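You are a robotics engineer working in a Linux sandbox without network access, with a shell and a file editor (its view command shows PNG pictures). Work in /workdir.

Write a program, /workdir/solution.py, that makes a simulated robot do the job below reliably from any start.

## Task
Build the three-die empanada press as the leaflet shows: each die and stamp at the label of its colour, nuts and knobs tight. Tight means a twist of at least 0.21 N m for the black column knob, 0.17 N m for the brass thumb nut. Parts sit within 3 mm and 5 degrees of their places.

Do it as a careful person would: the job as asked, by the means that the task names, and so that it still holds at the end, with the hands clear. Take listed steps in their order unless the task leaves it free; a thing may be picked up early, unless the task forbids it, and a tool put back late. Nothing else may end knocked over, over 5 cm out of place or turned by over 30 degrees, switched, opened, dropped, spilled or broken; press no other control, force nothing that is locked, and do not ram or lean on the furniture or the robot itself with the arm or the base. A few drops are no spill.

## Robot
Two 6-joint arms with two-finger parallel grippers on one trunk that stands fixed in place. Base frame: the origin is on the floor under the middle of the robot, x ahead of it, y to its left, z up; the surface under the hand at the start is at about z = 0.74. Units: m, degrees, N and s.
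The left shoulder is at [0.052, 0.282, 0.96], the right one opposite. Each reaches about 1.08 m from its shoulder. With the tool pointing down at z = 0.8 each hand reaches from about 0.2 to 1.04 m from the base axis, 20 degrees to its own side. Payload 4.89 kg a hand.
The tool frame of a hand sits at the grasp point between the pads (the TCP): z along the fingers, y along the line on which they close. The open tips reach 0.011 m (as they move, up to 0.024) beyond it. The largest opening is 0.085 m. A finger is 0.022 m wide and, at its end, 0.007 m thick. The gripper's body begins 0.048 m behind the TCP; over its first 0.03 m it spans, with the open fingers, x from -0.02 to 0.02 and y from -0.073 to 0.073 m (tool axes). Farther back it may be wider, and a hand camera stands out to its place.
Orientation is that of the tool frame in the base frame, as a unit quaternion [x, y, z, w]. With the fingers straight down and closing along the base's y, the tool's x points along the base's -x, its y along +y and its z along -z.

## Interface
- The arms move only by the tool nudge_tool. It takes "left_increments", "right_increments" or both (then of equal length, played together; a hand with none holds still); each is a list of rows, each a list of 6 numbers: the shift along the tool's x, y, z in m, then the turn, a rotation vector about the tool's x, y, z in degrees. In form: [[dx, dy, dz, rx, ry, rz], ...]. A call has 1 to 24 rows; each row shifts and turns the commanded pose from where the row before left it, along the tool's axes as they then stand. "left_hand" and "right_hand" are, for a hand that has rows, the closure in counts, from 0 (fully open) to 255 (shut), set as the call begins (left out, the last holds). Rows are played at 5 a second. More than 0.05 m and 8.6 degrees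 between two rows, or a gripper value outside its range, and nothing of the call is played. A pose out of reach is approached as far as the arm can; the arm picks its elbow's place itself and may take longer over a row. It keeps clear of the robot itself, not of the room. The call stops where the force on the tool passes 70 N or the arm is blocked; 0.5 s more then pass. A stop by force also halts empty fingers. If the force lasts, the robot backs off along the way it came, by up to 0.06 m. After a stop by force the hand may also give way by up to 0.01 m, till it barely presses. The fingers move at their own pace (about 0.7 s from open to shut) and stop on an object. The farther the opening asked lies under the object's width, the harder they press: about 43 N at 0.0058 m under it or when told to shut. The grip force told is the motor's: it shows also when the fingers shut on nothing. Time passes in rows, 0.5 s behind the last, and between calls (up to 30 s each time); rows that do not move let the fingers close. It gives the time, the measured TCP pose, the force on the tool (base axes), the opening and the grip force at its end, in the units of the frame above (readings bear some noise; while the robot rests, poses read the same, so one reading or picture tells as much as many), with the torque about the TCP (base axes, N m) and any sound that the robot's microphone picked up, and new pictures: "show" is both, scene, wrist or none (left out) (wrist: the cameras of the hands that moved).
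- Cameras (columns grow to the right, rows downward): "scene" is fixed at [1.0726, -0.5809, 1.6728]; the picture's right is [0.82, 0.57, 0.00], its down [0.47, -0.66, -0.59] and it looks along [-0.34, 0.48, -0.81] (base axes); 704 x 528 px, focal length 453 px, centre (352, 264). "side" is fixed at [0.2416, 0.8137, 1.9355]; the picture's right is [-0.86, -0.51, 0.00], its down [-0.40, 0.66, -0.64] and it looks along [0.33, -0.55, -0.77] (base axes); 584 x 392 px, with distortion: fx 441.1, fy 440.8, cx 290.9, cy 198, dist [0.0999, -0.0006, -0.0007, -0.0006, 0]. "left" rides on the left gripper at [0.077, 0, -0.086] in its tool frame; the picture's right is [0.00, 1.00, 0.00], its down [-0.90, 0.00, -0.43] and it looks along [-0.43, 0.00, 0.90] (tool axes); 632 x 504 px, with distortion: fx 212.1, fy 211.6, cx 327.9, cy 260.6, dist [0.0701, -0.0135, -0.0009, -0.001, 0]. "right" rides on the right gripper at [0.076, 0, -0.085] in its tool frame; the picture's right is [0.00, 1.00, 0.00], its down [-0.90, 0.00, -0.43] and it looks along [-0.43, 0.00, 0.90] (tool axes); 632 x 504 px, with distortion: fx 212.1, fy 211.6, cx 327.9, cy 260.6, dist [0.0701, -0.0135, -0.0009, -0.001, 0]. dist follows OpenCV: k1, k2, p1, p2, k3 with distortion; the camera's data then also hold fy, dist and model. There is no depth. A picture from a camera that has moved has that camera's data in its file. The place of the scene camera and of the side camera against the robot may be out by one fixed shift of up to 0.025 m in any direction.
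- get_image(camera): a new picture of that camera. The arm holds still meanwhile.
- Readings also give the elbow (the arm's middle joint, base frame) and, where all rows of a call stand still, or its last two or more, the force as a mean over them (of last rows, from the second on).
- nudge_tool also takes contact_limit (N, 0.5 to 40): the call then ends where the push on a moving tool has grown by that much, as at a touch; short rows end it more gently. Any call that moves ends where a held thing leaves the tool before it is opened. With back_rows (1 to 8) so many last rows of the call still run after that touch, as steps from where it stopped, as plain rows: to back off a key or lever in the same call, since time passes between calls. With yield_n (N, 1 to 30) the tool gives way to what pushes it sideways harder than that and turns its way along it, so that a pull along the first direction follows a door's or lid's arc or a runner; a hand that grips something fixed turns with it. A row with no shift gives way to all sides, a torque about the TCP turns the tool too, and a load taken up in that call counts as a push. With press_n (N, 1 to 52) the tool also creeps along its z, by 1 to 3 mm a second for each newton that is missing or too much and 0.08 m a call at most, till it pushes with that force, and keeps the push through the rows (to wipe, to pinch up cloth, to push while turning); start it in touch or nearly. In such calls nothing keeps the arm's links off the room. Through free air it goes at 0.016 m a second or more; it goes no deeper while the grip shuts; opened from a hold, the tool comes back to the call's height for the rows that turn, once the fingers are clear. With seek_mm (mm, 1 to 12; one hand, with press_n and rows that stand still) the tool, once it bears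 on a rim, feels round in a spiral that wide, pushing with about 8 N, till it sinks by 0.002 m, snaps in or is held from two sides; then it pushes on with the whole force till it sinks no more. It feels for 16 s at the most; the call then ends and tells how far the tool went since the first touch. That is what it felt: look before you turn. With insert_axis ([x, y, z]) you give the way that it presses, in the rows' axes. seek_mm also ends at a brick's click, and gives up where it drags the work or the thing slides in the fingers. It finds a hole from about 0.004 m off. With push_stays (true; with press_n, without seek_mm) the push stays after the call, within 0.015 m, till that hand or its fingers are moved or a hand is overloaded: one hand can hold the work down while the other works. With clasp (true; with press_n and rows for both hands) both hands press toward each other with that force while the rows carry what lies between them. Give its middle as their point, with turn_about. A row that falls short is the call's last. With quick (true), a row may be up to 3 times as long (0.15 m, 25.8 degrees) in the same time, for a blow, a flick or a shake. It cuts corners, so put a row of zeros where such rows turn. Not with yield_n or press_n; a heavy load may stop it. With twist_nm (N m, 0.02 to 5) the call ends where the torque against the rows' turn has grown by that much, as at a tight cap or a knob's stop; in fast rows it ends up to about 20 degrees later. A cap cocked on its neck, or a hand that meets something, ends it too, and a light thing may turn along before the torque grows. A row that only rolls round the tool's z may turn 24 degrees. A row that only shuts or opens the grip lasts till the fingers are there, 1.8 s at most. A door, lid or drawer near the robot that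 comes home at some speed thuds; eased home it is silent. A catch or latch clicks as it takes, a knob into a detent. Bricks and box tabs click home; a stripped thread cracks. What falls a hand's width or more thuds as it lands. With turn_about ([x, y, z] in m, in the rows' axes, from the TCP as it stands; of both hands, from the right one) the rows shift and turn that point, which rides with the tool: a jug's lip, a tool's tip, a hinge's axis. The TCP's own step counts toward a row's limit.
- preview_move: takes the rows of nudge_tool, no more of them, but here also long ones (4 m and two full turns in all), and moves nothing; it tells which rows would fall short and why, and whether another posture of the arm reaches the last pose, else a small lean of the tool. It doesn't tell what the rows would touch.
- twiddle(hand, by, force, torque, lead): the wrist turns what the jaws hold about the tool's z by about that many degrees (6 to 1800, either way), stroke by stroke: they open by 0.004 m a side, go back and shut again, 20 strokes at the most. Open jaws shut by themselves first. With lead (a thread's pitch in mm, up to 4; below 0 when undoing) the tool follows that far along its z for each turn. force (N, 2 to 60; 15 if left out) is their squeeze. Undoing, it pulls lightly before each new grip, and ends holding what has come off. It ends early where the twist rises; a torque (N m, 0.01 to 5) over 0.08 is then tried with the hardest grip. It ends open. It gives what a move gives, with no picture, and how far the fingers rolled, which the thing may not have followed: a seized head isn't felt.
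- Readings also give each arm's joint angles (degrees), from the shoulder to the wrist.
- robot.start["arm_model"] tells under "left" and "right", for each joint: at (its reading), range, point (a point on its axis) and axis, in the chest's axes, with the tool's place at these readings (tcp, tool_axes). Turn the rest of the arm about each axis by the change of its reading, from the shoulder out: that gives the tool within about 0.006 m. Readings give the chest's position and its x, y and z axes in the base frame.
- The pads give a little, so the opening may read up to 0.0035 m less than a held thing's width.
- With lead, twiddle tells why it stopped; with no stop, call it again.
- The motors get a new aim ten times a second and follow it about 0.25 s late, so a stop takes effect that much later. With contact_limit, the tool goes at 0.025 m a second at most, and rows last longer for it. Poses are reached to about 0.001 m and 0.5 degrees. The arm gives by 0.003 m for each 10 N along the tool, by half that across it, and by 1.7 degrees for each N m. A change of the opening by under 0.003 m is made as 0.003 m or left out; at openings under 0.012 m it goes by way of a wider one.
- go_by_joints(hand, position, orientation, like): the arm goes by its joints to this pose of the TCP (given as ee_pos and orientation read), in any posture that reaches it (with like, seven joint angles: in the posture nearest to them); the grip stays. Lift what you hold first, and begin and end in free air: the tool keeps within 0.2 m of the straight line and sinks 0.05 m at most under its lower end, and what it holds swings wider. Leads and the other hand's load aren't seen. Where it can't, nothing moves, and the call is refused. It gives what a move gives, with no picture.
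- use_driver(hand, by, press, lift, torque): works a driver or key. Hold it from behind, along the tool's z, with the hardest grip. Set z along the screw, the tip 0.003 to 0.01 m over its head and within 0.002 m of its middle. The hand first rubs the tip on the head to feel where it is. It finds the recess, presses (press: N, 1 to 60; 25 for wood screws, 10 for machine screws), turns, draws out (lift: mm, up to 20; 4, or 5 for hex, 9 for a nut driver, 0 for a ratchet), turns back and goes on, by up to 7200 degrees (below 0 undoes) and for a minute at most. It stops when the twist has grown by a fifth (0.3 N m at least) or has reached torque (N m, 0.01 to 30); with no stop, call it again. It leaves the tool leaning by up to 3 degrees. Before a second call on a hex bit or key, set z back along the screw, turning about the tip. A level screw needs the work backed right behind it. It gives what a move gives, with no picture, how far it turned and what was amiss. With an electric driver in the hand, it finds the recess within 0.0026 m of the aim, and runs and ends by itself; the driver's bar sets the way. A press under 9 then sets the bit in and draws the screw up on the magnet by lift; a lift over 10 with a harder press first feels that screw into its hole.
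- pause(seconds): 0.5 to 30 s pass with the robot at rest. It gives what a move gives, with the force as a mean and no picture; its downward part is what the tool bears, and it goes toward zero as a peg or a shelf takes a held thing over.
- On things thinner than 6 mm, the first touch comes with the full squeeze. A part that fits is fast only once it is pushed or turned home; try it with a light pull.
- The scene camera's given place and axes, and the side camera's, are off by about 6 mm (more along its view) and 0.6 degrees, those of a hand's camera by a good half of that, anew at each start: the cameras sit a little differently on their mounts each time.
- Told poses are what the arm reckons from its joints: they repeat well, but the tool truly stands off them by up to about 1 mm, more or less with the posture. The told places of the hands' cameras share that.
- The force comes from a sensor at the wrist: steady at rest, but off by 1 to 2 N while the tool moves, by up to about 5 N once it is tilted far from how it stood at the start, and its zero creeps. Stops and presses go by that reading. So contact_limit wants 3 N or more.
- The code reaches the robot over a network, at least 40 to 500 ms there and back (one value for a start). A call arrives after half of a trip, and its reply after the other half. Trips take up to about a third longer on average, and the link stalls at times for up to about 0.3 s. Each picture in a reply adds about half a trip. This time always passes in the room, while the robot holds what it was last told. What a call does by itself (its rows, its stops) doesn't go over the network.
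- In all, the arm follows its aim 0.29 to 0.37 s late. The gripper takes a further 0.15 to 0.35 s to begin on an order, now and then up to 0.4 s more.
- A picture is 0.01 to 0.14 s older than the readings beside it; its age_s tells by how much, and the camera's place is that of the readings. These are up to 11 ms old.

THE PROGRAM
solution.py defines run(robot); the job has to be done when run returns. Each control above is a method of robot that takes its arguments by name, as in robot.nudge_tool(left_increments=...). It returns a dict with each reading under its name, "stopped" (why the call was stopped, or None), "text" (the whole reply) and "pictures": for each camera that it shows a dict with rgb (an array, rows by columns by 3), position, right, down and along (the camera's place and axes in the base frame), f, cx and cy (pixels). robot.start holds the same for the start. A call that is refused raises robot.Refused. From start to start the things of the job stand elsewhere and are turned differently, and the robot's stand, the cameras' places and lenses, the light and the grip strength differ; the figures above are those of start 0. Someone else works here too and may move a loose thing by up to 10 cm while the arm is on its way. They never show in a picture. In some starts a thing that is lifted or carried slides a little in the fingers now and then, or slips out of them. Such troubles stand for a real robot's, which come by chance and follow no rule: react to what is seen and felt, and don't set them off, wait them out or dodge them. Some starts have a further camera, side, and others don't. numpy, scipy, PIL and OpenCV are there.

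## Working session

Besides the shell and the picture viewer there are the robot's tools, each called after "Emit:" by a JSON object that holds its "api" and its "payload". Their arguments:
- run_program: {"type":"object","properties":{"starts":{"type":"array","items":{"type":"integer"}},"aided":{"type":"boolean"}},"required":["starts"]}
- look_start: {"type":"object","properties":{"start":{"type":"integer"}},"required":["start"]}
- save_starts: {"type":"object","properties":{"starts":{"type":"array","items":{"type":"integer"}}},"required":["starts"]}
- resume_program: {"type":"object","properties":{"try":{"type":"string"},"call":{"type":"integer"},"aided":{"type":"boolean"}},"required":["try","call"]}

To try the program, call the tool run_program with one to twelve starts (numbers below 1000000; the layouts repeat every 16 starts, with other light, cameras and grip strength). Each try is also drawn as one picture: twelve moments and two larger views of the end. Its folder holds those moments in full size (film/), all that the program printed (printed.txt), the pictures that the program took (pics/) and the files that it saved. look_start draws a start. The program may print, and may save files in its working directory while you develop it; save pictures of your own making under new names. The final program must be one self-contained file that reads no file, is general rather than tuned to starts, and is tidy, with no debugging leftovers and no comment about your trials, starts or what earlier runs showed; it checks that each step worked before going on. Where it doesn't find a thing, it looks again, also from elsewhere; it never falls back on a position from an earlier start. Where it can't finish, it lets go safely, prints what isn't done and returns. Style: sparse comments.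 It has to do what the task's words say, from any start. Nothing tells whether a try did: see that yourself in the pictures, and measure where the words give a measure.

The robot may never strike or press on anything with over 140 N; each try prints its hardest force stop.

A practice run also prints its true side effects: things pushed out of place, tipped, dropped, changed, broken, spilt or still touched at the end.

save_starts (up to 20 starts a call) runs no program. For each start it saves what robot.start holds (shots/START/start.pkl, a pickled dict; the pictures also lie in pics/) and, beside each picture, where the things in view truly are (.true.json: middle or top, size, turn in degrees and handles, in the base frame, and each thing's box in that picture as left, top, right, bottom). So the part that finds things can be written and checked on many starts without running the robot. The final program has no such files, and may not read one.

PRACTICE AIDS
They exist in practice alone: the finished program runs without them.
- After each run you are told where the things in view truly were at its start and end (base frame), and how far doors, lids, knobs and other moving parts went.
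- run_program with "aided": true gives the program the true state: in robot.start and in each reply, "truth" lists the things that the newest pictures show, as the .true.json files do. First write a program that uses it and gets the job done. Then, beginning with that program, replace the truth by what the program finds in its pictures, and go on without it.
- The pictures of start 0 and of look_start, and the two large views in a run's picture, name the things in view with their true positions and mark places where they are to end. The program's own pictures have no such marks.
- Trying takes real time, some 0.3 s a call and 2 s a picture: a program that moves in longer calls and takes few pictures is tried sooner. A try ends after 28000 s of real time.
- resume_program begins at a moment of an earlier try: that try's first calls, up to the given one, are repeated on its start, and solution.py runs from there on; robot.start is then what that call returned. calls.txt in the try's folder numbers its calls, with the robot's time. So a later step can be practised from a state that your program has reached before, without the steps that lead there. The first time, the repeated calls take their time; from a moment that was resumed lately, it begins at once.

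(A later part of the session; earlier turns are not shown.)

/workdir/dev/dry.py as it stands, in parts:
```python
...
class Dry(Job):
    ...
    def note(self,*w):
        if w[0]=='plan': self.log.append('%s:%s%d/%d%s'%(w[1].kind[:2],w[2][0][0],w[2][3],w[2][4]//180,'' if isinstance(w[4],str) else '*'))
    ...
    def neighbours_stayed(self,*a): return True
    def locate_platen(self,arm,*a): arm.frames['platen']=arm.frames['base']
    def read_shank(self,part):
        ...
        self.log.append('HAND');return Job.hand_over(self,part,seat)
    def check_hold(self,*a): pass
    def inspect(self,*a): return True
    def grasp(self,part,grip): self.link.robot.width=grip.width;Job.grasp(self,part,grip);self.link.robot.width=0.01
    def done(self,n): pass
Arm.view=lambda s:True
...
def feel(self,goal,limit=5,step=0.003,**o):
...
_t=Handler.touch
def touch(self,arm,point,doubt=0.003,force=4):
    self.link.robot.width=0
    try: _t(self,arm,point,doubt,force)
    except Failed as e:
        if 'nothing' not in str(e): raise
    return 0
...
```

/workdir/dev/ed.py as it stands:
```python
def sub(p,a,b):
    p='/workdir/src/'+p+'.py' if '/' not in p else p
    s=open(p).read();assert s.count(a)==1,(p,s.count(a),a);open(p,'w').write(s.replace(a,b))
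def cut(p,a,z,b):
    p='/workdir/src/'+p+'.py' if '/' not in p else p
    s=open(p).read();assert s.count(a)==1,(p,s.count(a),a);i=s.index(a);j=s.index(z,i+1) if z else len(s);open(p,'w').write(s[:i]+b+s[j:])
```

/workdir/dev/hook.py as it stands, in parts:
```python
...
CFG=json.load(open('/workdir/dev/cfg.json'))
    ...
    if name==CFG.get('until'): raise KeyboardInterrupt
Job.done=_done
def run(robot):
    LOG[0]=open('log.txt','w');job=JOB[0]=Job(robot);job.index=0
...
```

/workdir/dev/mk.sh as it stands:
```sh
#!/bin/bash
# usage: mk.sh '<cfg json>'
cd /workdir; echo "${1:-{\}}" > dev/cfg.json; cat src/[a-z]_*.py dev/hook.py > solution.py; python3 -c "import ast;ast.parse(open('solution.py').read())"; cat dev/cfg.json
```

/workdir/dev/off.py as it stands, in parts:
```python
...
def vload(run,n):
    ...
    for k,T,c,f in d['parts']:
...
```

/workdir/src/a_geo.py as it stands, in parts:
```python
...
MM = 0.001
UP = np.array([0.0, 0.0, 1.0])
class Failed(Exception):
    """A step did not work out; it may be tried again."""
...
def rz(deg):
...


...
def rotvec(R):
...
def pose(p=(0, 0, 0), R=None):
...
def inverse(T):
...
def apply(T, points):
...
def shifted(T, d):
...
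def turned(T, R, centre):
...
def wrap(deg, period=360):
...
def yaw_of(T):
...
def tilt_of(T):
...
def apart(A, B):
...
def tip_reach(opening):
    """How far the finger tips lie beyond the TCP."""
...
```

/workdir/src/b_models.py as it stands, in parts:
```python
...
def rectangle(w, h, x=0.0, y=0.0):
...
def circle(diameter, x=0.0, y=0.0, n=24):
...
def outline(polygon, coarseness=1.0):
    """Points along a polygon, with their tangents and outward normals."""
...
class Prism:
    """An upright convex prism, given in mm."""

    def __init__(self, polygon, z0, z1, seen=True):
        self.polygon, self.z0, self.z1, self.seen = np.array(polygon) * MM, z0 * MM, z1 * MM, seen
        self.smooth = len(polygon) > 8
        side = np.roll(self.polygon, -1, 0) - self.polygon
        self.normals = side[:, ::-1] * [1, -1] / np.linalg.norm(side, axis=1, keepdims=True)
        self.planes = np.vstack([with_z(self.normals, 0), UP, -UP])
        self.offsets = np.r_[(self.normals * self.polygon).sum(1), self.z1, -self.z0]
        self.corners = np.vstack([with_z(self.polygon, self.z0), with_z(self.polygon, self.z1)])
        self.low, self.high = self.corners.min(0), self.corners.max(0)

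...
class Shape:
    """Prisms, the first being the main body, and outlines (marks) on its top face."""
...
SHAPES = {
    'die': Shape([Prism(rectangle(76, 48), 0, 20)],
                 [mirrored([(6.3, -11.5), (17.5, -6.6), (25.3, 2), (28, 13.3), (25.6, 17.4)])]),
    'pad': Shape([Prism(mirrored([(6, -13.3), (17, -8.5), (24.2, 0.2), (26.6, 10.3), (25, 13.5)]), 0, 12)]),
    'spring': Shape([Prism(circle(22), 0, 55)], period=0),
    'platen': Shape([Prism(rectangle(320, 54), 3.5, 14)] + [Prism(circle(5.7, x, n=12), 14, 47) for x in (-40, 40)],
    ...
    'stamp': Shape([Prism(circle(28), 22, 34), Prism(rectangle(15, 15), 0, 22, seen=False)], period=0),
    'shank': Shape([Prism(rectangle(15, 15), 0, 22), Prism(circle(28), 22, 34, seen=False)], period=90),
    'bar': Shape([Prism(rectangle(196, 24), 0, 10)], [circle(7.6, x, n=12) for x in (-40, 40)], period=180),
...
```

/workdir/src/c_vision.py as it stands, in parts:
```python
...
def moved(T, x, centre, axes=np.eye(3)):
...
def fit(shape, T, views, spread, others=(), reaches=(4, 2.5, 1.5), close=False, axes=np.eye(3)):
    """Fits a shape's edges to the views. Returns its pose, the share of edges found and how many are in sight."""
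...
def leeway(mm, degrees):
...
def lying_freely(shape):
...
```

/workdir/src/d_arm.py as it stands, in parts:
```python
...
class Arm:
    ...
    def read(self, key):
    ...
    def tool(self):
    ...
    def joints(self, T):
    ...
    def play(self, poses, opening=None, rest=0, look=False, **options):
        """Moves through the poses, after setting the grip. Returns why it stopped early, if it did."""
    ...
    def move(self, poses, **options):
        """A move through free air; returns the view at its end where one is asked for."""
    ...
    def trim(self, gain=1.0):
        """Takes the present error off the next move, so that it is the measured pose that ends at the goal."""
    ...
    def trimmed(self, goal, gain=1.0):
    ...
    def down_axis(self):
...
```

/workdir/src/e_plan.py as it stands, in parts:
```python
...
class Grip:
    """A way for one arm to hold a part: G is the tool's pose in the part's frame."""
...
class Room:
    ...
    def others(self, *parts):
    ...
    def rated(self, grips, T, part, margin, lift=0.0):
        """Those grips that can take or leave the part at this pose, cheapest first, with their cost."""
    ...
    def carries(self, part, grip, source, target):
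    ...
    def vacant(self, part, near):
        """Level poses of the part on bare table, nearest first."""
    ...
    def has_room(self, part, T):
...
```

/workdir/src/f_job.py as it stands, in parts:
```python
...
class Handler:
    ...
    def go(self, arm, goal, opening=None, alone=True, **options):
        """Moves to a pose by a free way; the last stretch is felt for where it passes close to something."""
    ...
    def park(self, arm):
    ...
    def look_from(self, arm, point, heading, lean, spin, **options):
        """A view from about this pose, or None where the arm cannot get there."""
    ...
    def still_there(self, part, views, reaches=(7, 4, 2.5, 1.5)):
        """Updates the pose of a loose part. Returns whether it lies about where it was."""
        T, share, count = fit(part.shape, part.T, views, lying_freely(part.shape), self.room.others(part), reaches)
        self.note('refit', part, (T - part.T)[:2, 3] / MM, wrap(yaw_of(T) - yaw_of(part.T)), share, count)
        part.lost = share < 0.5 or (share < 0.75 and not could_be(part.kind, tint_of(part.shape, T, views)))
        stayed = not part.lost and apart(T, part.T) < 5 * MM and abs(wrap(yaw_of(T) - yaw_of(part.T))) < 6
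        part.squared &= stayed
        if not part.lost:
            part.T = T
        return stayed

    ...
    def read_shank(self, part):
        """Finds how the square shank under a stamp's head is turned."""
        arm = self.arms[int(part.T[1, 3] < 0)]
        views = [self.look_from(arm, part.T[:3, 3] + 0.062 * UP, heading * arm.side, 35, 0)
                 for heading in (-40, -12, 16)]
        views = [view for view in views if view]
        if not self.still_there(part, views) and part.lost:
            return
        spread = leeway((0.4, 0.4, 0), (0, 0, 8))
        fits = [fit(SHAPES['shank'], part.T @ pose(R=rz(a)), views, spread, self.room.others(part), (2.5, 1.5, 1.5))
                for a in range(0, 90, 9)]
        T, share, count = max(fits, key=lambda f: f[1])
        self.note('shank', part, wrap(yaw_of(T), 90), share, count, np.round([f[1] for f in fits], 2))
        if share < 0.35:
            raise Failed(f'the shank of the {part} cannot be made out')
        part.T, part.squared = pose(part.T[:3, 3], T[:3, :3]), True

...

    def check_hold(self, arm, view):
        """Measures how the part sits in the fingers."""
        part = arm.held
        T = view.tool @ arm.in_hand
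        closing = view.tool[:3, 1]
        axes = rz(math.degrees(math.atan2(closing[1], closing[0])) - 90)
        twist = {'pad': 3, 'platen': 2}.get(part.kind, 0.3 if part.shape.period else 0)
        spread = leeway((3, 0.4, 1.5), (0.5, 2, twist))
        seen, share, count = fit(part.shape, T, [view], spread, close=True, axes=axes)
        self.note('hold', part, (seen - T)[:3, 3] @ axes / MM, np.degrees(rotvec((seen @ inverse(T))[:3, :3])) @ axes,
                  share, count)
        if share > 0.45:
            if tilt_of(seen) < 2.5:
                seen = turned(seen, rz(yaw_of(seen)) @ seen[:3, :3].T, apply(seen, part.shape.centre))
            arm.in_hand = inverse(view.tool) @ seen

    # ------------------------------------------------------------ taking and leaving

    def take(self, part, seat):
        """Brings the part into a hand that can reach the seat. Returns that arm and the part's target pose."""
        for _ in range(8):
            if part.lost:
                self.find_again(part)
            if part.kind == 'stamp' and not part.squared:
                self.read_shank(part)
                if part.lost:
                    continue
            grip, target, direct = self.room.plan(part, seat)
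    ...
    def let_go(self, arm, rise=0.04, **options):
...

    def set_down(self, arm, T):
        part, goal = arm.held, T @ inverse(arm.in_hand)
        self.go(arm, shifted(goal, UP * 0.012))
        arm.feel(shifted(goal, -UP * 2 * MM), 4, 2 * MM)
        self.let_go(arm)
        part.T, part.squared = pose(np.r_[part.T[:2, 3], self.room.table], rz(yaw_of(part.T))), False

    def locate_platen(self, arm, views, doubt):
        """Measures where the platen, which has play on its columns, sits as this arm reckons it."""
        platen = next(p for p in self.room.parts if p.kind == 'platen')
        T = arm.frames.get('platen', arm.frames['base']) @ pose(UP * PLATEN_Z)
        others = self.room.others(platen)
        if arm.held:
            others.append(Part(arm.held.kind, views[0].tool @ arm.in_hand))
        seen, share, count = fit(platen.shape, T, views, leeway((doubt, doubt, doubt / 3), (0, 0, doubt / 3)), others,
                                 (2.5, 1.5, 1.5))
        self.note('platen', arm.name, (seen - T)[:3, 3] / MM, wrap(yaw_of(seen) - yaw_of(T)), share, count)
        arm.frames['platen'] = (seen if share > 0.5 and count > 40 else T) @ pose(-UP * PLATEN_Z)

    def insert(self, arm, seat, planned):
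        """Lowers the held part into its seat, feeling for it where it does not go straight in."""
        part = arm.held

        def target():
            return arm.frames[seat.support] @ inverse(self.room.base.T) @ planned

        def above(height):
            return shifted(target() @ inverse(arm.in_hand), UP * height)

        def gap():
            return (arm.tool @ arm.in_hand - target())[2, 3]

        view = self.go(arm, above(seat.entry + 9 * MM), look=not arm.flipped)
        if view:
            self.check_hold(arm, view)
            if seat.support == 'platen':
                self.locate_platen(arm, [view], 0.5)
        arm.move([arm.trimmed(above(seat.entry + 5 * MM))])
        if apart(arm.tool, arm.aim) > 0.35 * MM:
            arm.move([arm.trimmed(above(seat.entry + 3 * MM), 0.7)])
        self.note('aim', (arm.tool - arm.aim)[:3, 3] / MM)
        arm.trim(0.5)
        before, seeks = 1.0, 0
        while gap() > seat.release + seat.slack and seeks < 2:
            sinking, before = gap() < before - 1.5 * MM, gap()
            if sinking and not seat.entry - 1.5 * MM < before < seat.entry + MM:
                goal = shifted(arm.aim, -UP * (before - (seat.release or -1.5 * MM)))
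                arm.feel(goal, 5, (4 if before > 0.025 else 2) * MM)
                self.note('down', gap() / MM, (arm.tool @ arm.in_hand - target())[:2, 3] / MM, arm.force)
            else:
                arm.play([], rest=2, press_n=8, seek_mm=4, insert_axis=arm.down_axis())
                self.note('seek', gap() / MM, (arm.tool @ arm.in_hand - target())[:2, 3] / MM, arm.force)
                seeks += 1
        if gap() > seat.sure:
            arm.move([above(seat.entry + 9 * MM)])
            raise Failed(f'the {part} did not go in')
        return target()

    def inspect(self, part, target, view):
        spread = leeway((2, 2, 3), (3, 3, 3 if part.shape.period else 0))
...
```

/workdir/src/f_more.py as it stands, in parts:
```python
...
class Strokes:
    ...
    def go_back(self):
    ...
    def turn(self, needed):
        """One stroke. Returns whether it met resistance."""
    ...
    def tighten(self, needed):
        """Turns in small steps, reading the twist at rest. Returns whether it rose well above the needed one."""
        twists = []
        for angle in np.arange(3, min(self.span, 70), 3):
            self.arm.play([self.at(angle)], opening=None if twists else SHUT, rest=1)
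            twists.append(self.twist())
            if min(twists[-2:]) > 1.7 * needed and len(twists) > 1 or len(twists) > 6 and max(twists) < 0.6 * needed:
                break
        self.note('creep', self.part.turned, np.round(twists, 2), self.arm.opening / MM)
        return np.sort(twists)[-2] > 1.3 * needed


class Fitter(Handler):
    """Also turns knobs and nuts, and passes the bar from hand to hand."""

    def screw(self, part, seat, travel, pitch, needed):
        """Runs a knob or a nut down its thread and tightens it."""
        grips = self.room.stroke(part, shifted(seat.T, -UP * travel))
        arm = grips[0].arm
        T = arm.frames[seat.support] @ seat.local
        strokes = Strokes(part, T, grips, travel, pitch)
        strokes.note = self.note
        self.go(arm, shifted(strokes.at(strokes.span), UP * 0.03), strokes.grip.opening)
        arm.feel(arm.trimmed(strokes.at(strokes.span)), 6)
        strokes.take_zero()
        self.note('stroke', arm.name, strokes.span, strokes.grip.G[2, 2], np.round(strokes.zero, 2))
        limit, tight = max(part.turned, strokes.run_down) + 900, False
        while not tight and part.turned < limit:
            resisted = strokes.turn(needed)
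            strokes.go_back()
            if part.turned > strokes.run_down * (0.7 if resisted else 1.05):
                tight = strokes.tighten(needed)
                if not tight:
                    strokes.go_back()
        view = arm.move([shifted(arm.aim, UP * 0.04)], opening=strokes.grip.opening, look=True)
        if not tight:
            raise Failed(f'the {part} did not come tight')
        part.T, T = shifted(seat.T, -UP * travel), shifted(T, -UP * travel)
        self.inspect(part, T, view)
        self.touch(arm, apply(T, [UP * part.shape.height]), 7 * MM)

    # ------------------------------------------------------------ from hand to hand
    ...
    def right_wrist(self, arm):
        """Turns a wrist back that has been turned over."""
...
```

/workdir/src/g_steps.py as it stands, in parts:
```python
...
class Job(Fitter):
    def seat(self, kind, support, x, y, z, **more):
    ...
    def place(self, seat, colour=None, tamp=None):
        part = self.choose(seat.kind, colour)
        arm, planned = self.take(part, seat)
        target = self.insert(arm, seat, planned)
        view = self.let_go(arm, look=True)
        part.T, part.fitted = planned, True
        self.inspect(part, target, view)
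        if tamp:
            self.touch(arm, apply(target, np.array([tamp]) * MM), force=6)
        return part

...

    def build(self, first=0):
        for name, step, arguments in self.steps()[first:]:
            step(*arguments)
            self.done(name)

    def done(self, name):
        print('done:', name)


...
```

View /tmp/m.png

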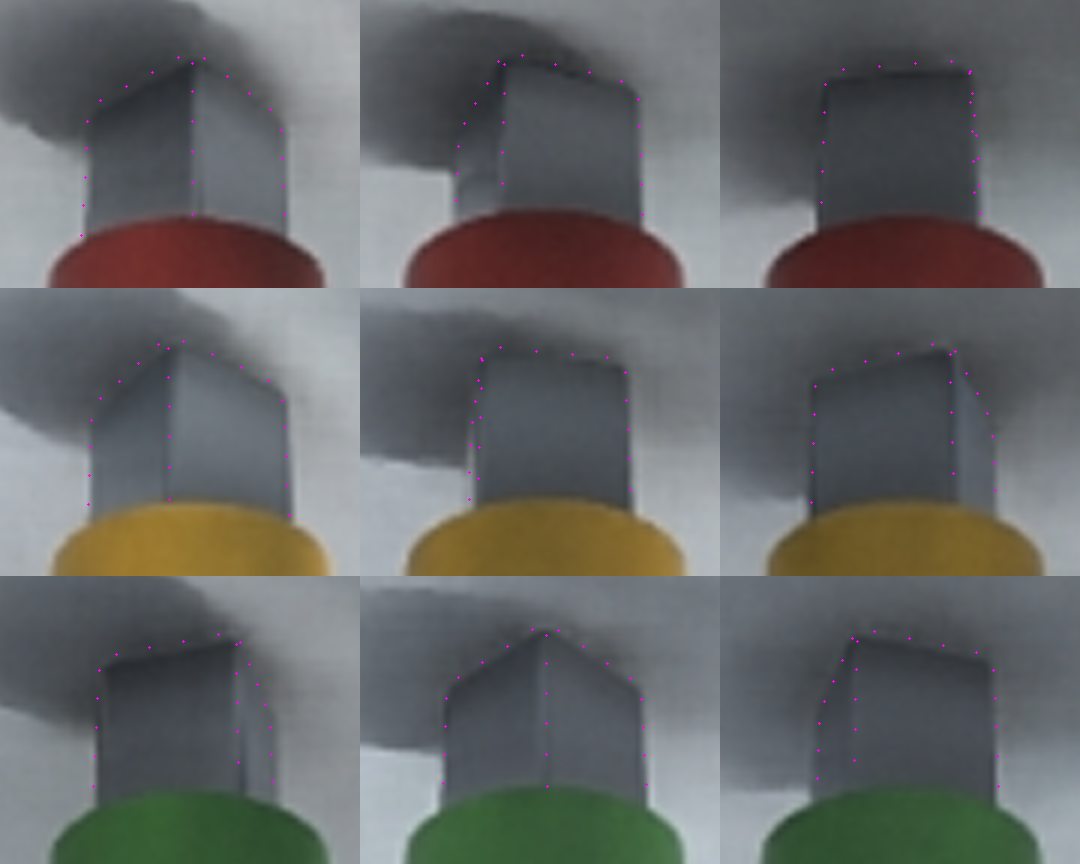

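```bash
cd /workdir/dev; cat > /tmp/a.py <<'E'
exec(open('off.py').read())
cases=[]
for run,col,ns,yaw in(('022_start13','red',(294,295,296),-100),('022_start13','yellow',(310,311,312),-86),('022_start13','green',(322,323,324),-34),('019_start13','red',(294,295),-100),('020_start14','red',(305,306),-147)):
  vs=[vload(run,n) for n in ns];p=[p for p in vs[0].parts if p.kind=='stamp' and p.colour==col][0]
  T,sh,c=fit(p.shape,p.T,vs,lying_freely(p.shape),[],(7,4,2.5,1.5));cases.append((vs,T,yaw))
def dense(SH):
  e=SH.edges;v=e[:,5]>0.9
  SH.edges=np.vstack([e+np.r_[0,0,0,[0]*10]]+[np.c_[e[:,:3]+e[:,3:6]*k*1.1*MM,e[:,3:]] for k in(-1,1)]);return SH
for s,z0,d in itertools.product((14.8,15,15.2),(0,0.5),(0,1)):
  a=Prism(rectangle(s,s),z0,22);a.smooth=True
  SH=Shape([a, Prism(circle(28), 22, 34, seen=False)], period=90)
  if d: SH=dense(SH)
  out=[]
  for vs,T,yaw in cases:
    fits=[fit(SH,T@pose(R=rz(a)),vs,leeway((0.4,0.4,0.4),(0,0,8)),[],(2.5,1.5,1.5)) for a in range(0,90,9)]
    B,share,count=max(fits,key=lambda f:f[1])
    B,share,count=fit(SH,pose(T[:3,3],B[:3,:3]),vs,leeway((0.4,0.4,0.4),(0,0,8)),[],(1.5,1.5,1.5))
    out.append('%5.1f %.2f'%(wrap(yaw_of(B)-yaw,90),share))
  print(s,z0,d,' | '.join(out))
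E
python3 /tmp/a.py
```

```text
14.8 0 0  -0.1 0.68 |  -1.1 0.61 |   0.2 0.77 |  -0.1 0.79 |  -1.9 0.69
14.8 0 1   0.5 0.70 |   0.4 0.65 |   0.2 0.79 |  -0.1 0.78 |  -1.4 0.71
14.8 0.5 0  -0.6 0.71 |  -0.1 0.62 |   0.6 0.78 |  -0.2 0.80 |  -1.5 0.72
14.8 0.5 1   0.3 0.73 |   0.6 0.65 |   0.4 0.81 |  -0.3 0.79 |  -0.9 0.71
15 0 0   0.2 0.68 |   0.9 0.65 |   0.7 0.78 |   0.8 0.80 |  -0.8 0.72
15 0 1   0.2 0.72 |   0.8 0.68 |   0.2 0.82 |   2.6 0.78 |  -1.1 0.73
15 0.5 0   0.1 0.72 |   0.9 0.65 |   0.7 0.80 |   2.1 0.84 |  -0.9 0.74
15 0.5 1   0.3 0.75 |   1.1 0.69 |   0.2 0.84 |   1.7 0.79 |  -0.7 0.74
15.2 0 0   0.0 0.66 |   1.6 0.65 |   1.2 0.77 |   3.3 0.78 |  -0.7 0.71
15.2 0 1   0.2 0.71 |   1.5 0.70 |   0.7 0.83 |   3.4 0.82 |  -0.9 0.73
15.2 0.5 0   0.7 0.71 |   0.3 0.68 |   0.5 0.81 |   2.9 0.84 |  -0.3 0.73
15.2 0.5 1   0.5 0.74 |   1.4 0.70 |   0.6 0.85 |   2.5 0.82 |  -0.6 0.74
```

```bash
cd /workdir; grep -l -E 'found|slipped|neighbour|left the tool' runs/*/log.txt; cat > /tmp/e.py <<'E'
exec(open('dev/ed.py').read())
sub('b_models','''    """An upright convex prism, given in mm."""

    def __init__(self, polygon, z0, z1, seen=True):''','''    """An upright convex prism, given in mm. The upright edges of a smooth one show only in its outline."""

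    def __init__(self, polygon, z0, z1, seen=True, smooth=False):''')
sub('b_models',"self.smooth = len(polygon) > 8","self.smooth = smooth or len(polygon) > 8")
sub('b_models',"Shape([Prism(rectangle(15, 15), 0, 22), Prism(circle(28), 22, 34, seen=False)], period=90)","Shape([Prism(rectangle(14.9, 14.9), 0.5, 22, smooth=True), Prism(circle(28), 22, 34, seen=False)],\n                   period=90)")
sub('f_job',"spread = leeway((0.4, 0.4, 0), (0, 0, 8))","spread = leeway((0.4, 0.4, 0.4), (0, 0, 8))")
sub('f_job',"""        T, share, count = max(fits, key=lambda f: f[1])
        self.note('shank'""","""        T = pose(part.T[:3, 3], max(fits, key=lambda f: f[1])[0][:3, :3])
        T, share, count = fit(SHAPES['shank'], T, views, spread, self.room.others(part), (1.5, 1.5, 1.5))
        self.note('shank'""")
sub('f_job',", share, count, np.round([f[1] for f in fits], 2))",", share, count)")
cut('f_job','    def check_hold','    # ------------------------------------------------------------ taking','''    def check_hold(self, arm, view):
        """Measures how the part sits in the fingers, between which it may have slid or tilted."""
        part = arm.held
        T = view.tool @ arm.in_hand
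        closing = view.tool[:3, 1]
        axes = rz(math.degrees(math.atan2(closing[1], closing[0])) - 90)
        twist = {'pad': 3, 'platen': 2}.get(part.kind, 0.3 if part.shape.period else 0)
        spread = leeway((3, 0.4, 1.5), (0.5, 2, twist))
        seen, share, count = fit(part.shape, T, [view], spread, close=True, axes=axes)
        first = share
        if share < 0.72:
            pads = apply(view.tool, UP * (tip_reach(arm.opening) - 8 * MM))
            for x, z, tilt in itertools.product((0, -5, 5), (0, -4, -8, 4), (0, -7, 7, -15, 15)):
                seed = moved(T, leeway((x, 0, z), (0, tilt, 0)), pads, axes)
                other = fit(part.shape, seed, [view], spread, close=True, axes=axes)
                if other[1] > max(share, first + 0.12) and other[2] > 0.6 * count:
                    seen, share = other[:2]
        self.note('hold', part, (seen - T)[:3, 3] @ axes / MM, np.degrees(rotvec((seen @ inverse(T))[:3, :3])) @ axes,
                  first, share, count)
        if share < 0.35 and count > 12:
            raise Failed(f'the {part} does not sit in the fingers as it should')
        if share > 0.45:
            if tilt_of(seen) < 2.5:
                seen = turned(seen, rz(yaw_of(seen)) @ seen[:3, :3].T, apply(seen, part.shape.centre))
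            arm.in_hand = inverse(view.tool) @ seen

''')
cut('f_job','    def set_down','    def locate_platen','''    def set_down(self, arm, T):
        part, goal = arm.held, T @ inverse(arm.in_hand)
        self.go(arm, shifted(goal, UP * 0.016))
        arm.feel(shifted(goal, -UP * 2 * MM), 4, 2 * MM)
        self.let_go(arm)
        part.T, part.squared = pose(np.r_[part.T[:2, 3], self.room.table], rz(yaw_of(part.T))), False

    def put_aside(self, arm):
        """Stands the held part on the nearest free spot of the table."""
        room, part, now = self.room, arm.held, arm.tool @ arm.in_hand
        grip = Grip(arm, inverse(arm.in_hand), arm.held_width, 0)
        for spot, swing in itertools.product(room.vacant(part, now[:2, 3]), (0, 25, -25, 50, -50)):
            T = spot @ pose(R=rz(yaw_of(now) + swing))
            if room.has_room(part, T) and list(room.rated([grip], T, part, 8 * MM, 3 * MM)):
                if room.carries(part, grip, now, T):
                    return self.set_down(arm, T)
        raise Failed(f'there is no spot for the {part}')

''')
cut('f_job','    def insert(','    def touch(','''    def insert(self, arm, seat, planned):
        """Lowers the held part into its seat. Returns the seat as this arm reckons it."""
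        part = arm.held

        def target():
            return arm.frames[seat.support] @ inverse(self.room.base.T) @ planned

        def above(height):
            return shifted(target() @ inverse(arm.in_hand), UP * height)

        for search in (4, 7):
            view = self.go(arm, above(seat.entry + 12 * MM), look=not arm.flipped)
            if view:
                self.check_hold(arm, view)
                if seat.support == 'platen':
                    self.locate_platen(arm, [view], 0.5)
            if arm.joints(above(seat.release)) is None or tilt_of(arm.tool @ arm.in_hand) > 12:
                raise Failed(f'the {part} has slid too far in the fingers')
            arm.move([arm.trimmed(above(seat.entry + 5 * MM))], contact_limit=9)
            if apart(arm.tool, arm.aim) > 0.35 * MM:
                arm.move([arm.trimmed(above(seat.entry + 3 * MM), 0.7)])
            arm.trim(0.5)
            if self.sink(arm, seat, target(), search) < seat.sure:
                return target()
            arm.move([above(seat.entry + 12 * MM)])
        raise Failed(f'the {part} did not go in')

    def sink(self, arm, seat, target, search):
        """Goes down, and feels for the way in where the part stands on a rim. Returns the gap that is left."""
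        def gap():
            return (arm.tool @ arm.in_hand - target)[2, 3]

        before, seeks = 1.0, 0
        while gap() > seat.release + seat.slack and seeks < 2:
            sinking, before = gap() < before - 1.5 * MM, gap()
            if sinking and not seat.entry - 1.5 * MM < before < seat.entry + MM:
                goal = shifted(arm.aim, -UP * (before - (seat.release or -1.5 * MM)))
                arm.feel(goal, 5, (4 if before > 0.025 else 2) * MM)
                self.note('down', gap() / MM, (arm.tool @ arm.in_hand - target)[:2, 3] / MM, arm.force)
            else:
                arm.play([], rest=2, press_n=8, seek_mm=search, insert_axis=arm.down_axis())
                self.note('seek', gap() / MM, (arm.tool @ arm.in_hand - target)[:2, 3] / MM, arm.force)
                seeks += 1
        return gap()

    def sits(self, part, target, view):
        """Whether the picture shows the part at the target."""
        spread = leeway((2, 2, 3), (3, 3, 3 if part.shape.period else 0))
        T, share, count = fit(part.shape, target, [view], spread, self.room.others(part))
        self.note('inspect', part, (T - target)[:3, 3] / MM, tilt_of(T), wrap(yaw_of(T) - yaw_of(target)), share, count)
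        return share > 0.45 and apart(T, target) < 4.5 * MM and tilt_of(T) < 5

    def confirm(self, arm, part, target, view=None):
        """Makes sure that a part sits in its place, looking from elsewhere too; if not, it counts as lost."""
        if view and self.sits(part, target, view):
            return
        for swing in (20, -20):
            view = self.look_from(arm, target[:3, 3] + UP * (part.shape.height + 0.05),
                                  yaw_of(self.room.base.T) + 90 + swing, 45, 180)
            if view and self.sits(part, target, view):
                return
        part.fitted, part.lost = False, True
        raise Failed(f'the {part} is not in its place')

''')
sub('f_more',"        self.inspect(part, T, view)\n        self.touch(arm, apply(T, [UP * part.shape.height]), 7 * MM)\n","""        self.confirm(arm, part, T, view)
        if self.touch(arm, apply(T, [UP * part.shape.height]), 7 * MM) > 2.5 * MM:
            raise Failed(f'the {part} has not gone all the way down')
""")
cut('f_more',"        limit, tight = max","        if not tight:\n            raise","""        try:
            tight = strokes.run(needed)
        finally:
            view = arm.move([shifted(arm.aim, UP * 0.04)], opening=strokes.grip.opening, look=True)
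""")
sub('f_more',"""        return np.sort(twists)[-2] > 1.3 * needed
""","""        return np.sort(twists)[-2] > 1.3 * needed

    def run(self, needed):
        \"\"\"Goes on until the part is tight, or has had far more turns than its thread needs.\"\"\"
        limit = max(self.part.turned, self.run_down) + 900
        while self.part.turned < limit:
            resisted = self.turn(needed)
            self.go_back()
            if self.part.turned > self.run_down * (0.7 if resisted else 1.05):
                if self.tighten(needed):
                    return True
                self.go_back()
        return False
""")
sub('g_steps',"""        self.inspect(part, target, view)
        if tamp:
            self.touch(arm, apply(target, np.array([tamp]) * MM), force=6)
""","""        if tamp and all(self.touch(arm, apply(target, np.array([tamp]) * MM), force=f) > 2.5 * MM for f in (6, 12)):
            part.fitted, part.T = False, shifted(planned, UP * seat.release)
            raise Failed(f'the {part} has not gone all the way down')
        self.confirm(arm, part, target, view)
""")
cut('g_steps',"    def build(","    def done(",'''    def recover(self):
        """Gets the hands empty and clear after a step has gone wrong."""
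        self.room.blocker = None
        for arm in self.arms:
            with contextlib.suppress(Failed):
                if arm.held:
                    self.put_aside(arm)
            with contextlib.suppress(Failed):
                self.right_wrist(arm)

    def attempt(self, name, step, arguments):
        for _ in range(5):
            try:
                step(*arguments)
                return True
            except Failed as trouble:
                print(f'{name}: {trouble}')
                self.note('TROUBLE', name, trouble)
                self.recover()
        return False

    def build(self, first=0):
        steps = self.steps()[first:]
        while steps and self.attempt(*steps[0]):
            self.done(steps.pop(0)[0])
        for arm in self.arms:
            with contextlib.suppress(Failed):
                self.park(arm)
        print('not done: ' + ', '.join(step[0] for step in steps) if steps else 'the press is built')

''')
sub('g_steps',"        print('done:', name)","        pass")
sub('/workdir/dev/hook.py',"Job.done=_done","""Job.done=_done
if CFG.get('noscrew'): Fitter.screw=lambda self,part,*a:None""")
sub('/workdir/dev/dry.py',"def inspect(self,*a): return True","def sits(self,*a): return True")
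E
python3 /tmp/e.py; cd dev; python3 dry.py 0 14
```

```text
runs/014_start13/log.txt
runs/014_start2/log.txt
the press is built
0 17s rows 1853 calls 212 di:l45/1 di:l35/1* di:r45/1 di:r45/1 pa:l22/1 pa:l15/0 pa:r35/1 sp:l45/1 sp:l45/1 pl:l45/1 co:l45/1 co:r45/1 kn:r45/1 [l14/160] kn:r45/1 [r29/144] st:r45/1 st:l45/1 st:l45/1 ba:l45/1 nu:r45/1 [l29/136] nu:l45/1 [l47/120]
the press is built
14 12s rows 1855 calls 212 di:l47/0 di:l52/1 di:l47/0 pa:l45/1 pa:l47/0 pa:l47/0 sp:l45/1 sp:l52/1 pl:l45/1 co:l52/1 co:r45/1 kn:l45/1 [l47/112] kn:r45/1 [r47/72] st:l45/1 st:l45/1 st:r45/1 HAND ba:r35/1 nu:l45/1 [l47/88] nu:r52/1 [l47/56]
```

```bash
cd /workdir; grep -h -B3 -A3 -E 'found|slipped|neighbour|left the tool' runs/014_start13/log.txt runs/014_start2/log.txt | cut -c1-170; grep -c . runs/022_start13/printed.txt; cat runs/022_start13/printed.txt | tail -5; dev/mk.sh '{"noscrew":1}'
```

```text
34 128 DONE die 1 cpu 26
34 128 plan green die (left,(0,-6),10,45,180) 90 direct
36 136 refit green die [-1.069 -0.114] -0.20 0.04 95
37 139 found green die [0.797 0.362] (0.86,0.94,[-0.16 -0.23 0.47])
37 139 plan green die (left,(0,-6),10,45,180) 90 direct
38 142 refit green die [0.626 -0.317] 0.19 0.84 95
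41 148 grasp green die [0.26 0.64 0.47] 76.00 [0.18 0.38 -0.37]
--
24 74 DONE look the table over cpu 23
24 74 plan red die (left,(0,-6),10,47,0) 90 direct
25 97 refit red die [-2.9 -1] -0.09 0.17 121
26 102 found red die [0.773 0.362] (0.84,0.95,[-0.4 0.87 0.14])
26 102 plan red die (left,(0,-6),10,47,0) 90 direct
27 106 refit red die [0.228 -0.06] -0.24 0.87 121
30 113 grasp red die [0.11 0.29 0.12] 76.00 [-0.19 -0.94 -0.77]
--
57 173 DONE die 2 cpu 24
57 173 plan pad (left,(-1,5.80),6,35,180) -103 [0.76 0.4]
59 181 refit pad [-0.893 0.665] -0.09 0.96 36
60 185 found pad [0.677 0.604] (0.89,0.92,[0.29 0.04 0.09])
60 185 plan pad (left,(-1,5.80),6,35,180) -103 [0.76 0.4]
61 191 refit pad [0.042 0.069] 0.31 0.97 36
62 195 found pad [0.678 0.604] (0.89,0.92,[0.3 0.07 0.09])
62 195 plan pad (left,(-1,5.80),6,35,180) -103 [0.76 0.4]
63 201 refit pad [-0.381 0.298] 0.07 0.97 36
64 205 found pad [0.678 0.604] (0.89,0.92,[0.3 0.07 0.08])
64 205 plan pad (left,(-1,5.80),6,35,180) -103 [0.76 0.4]
65 211 refit pad [-0.071 -0.027] 0.01 0.97 36
66 215 found pad [0.678 0.604] (0.89,0.93,[0.3 0.07 0.09])
66 215 plan pad (left,(-1,5.80),6,35,180) -103 [0.76 0.4]
67 221 refit pad [-0.281 -0.342] -0.01 0.96 36
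68 225 found pad [0.678 0.604] (0.89,0.92,[0.3 0.07 0.09])
68 225 plan pad (left,(-1,5.80),6,35,180) -103 [0.76 0.4]
69 231 refit pad [-0.119 -0.528] -0.16 0.96 36
70 235 found pad [0.678 0.604] (0.89,0.90,[0.3 0.07 0.09])
70 235 plan pad (left,(-1,5.80),6,35,180) -103 [0.76 0.4]
71 241 refit pad [-0.193 -0.01] 0.62 0.96 36
72 246 found pad [0.678 0.604] (0.90,0.90,[0.3 0.07 0.09])
72 246 plan pad (left,(-1,5.80),6,35,180) -103 [0.76 0.4]
73 251 refit pad [-0.14 0.101] 0.31 0.97 36
74 256 found pad [0.678 0.604] (0.89,0.92,[0.3 0.07 0.09])
Traceback (most recent call last):
  File "solution.py", line 1401, in run
    else: job.build(job.index)
0
{"noscrew":1}
```

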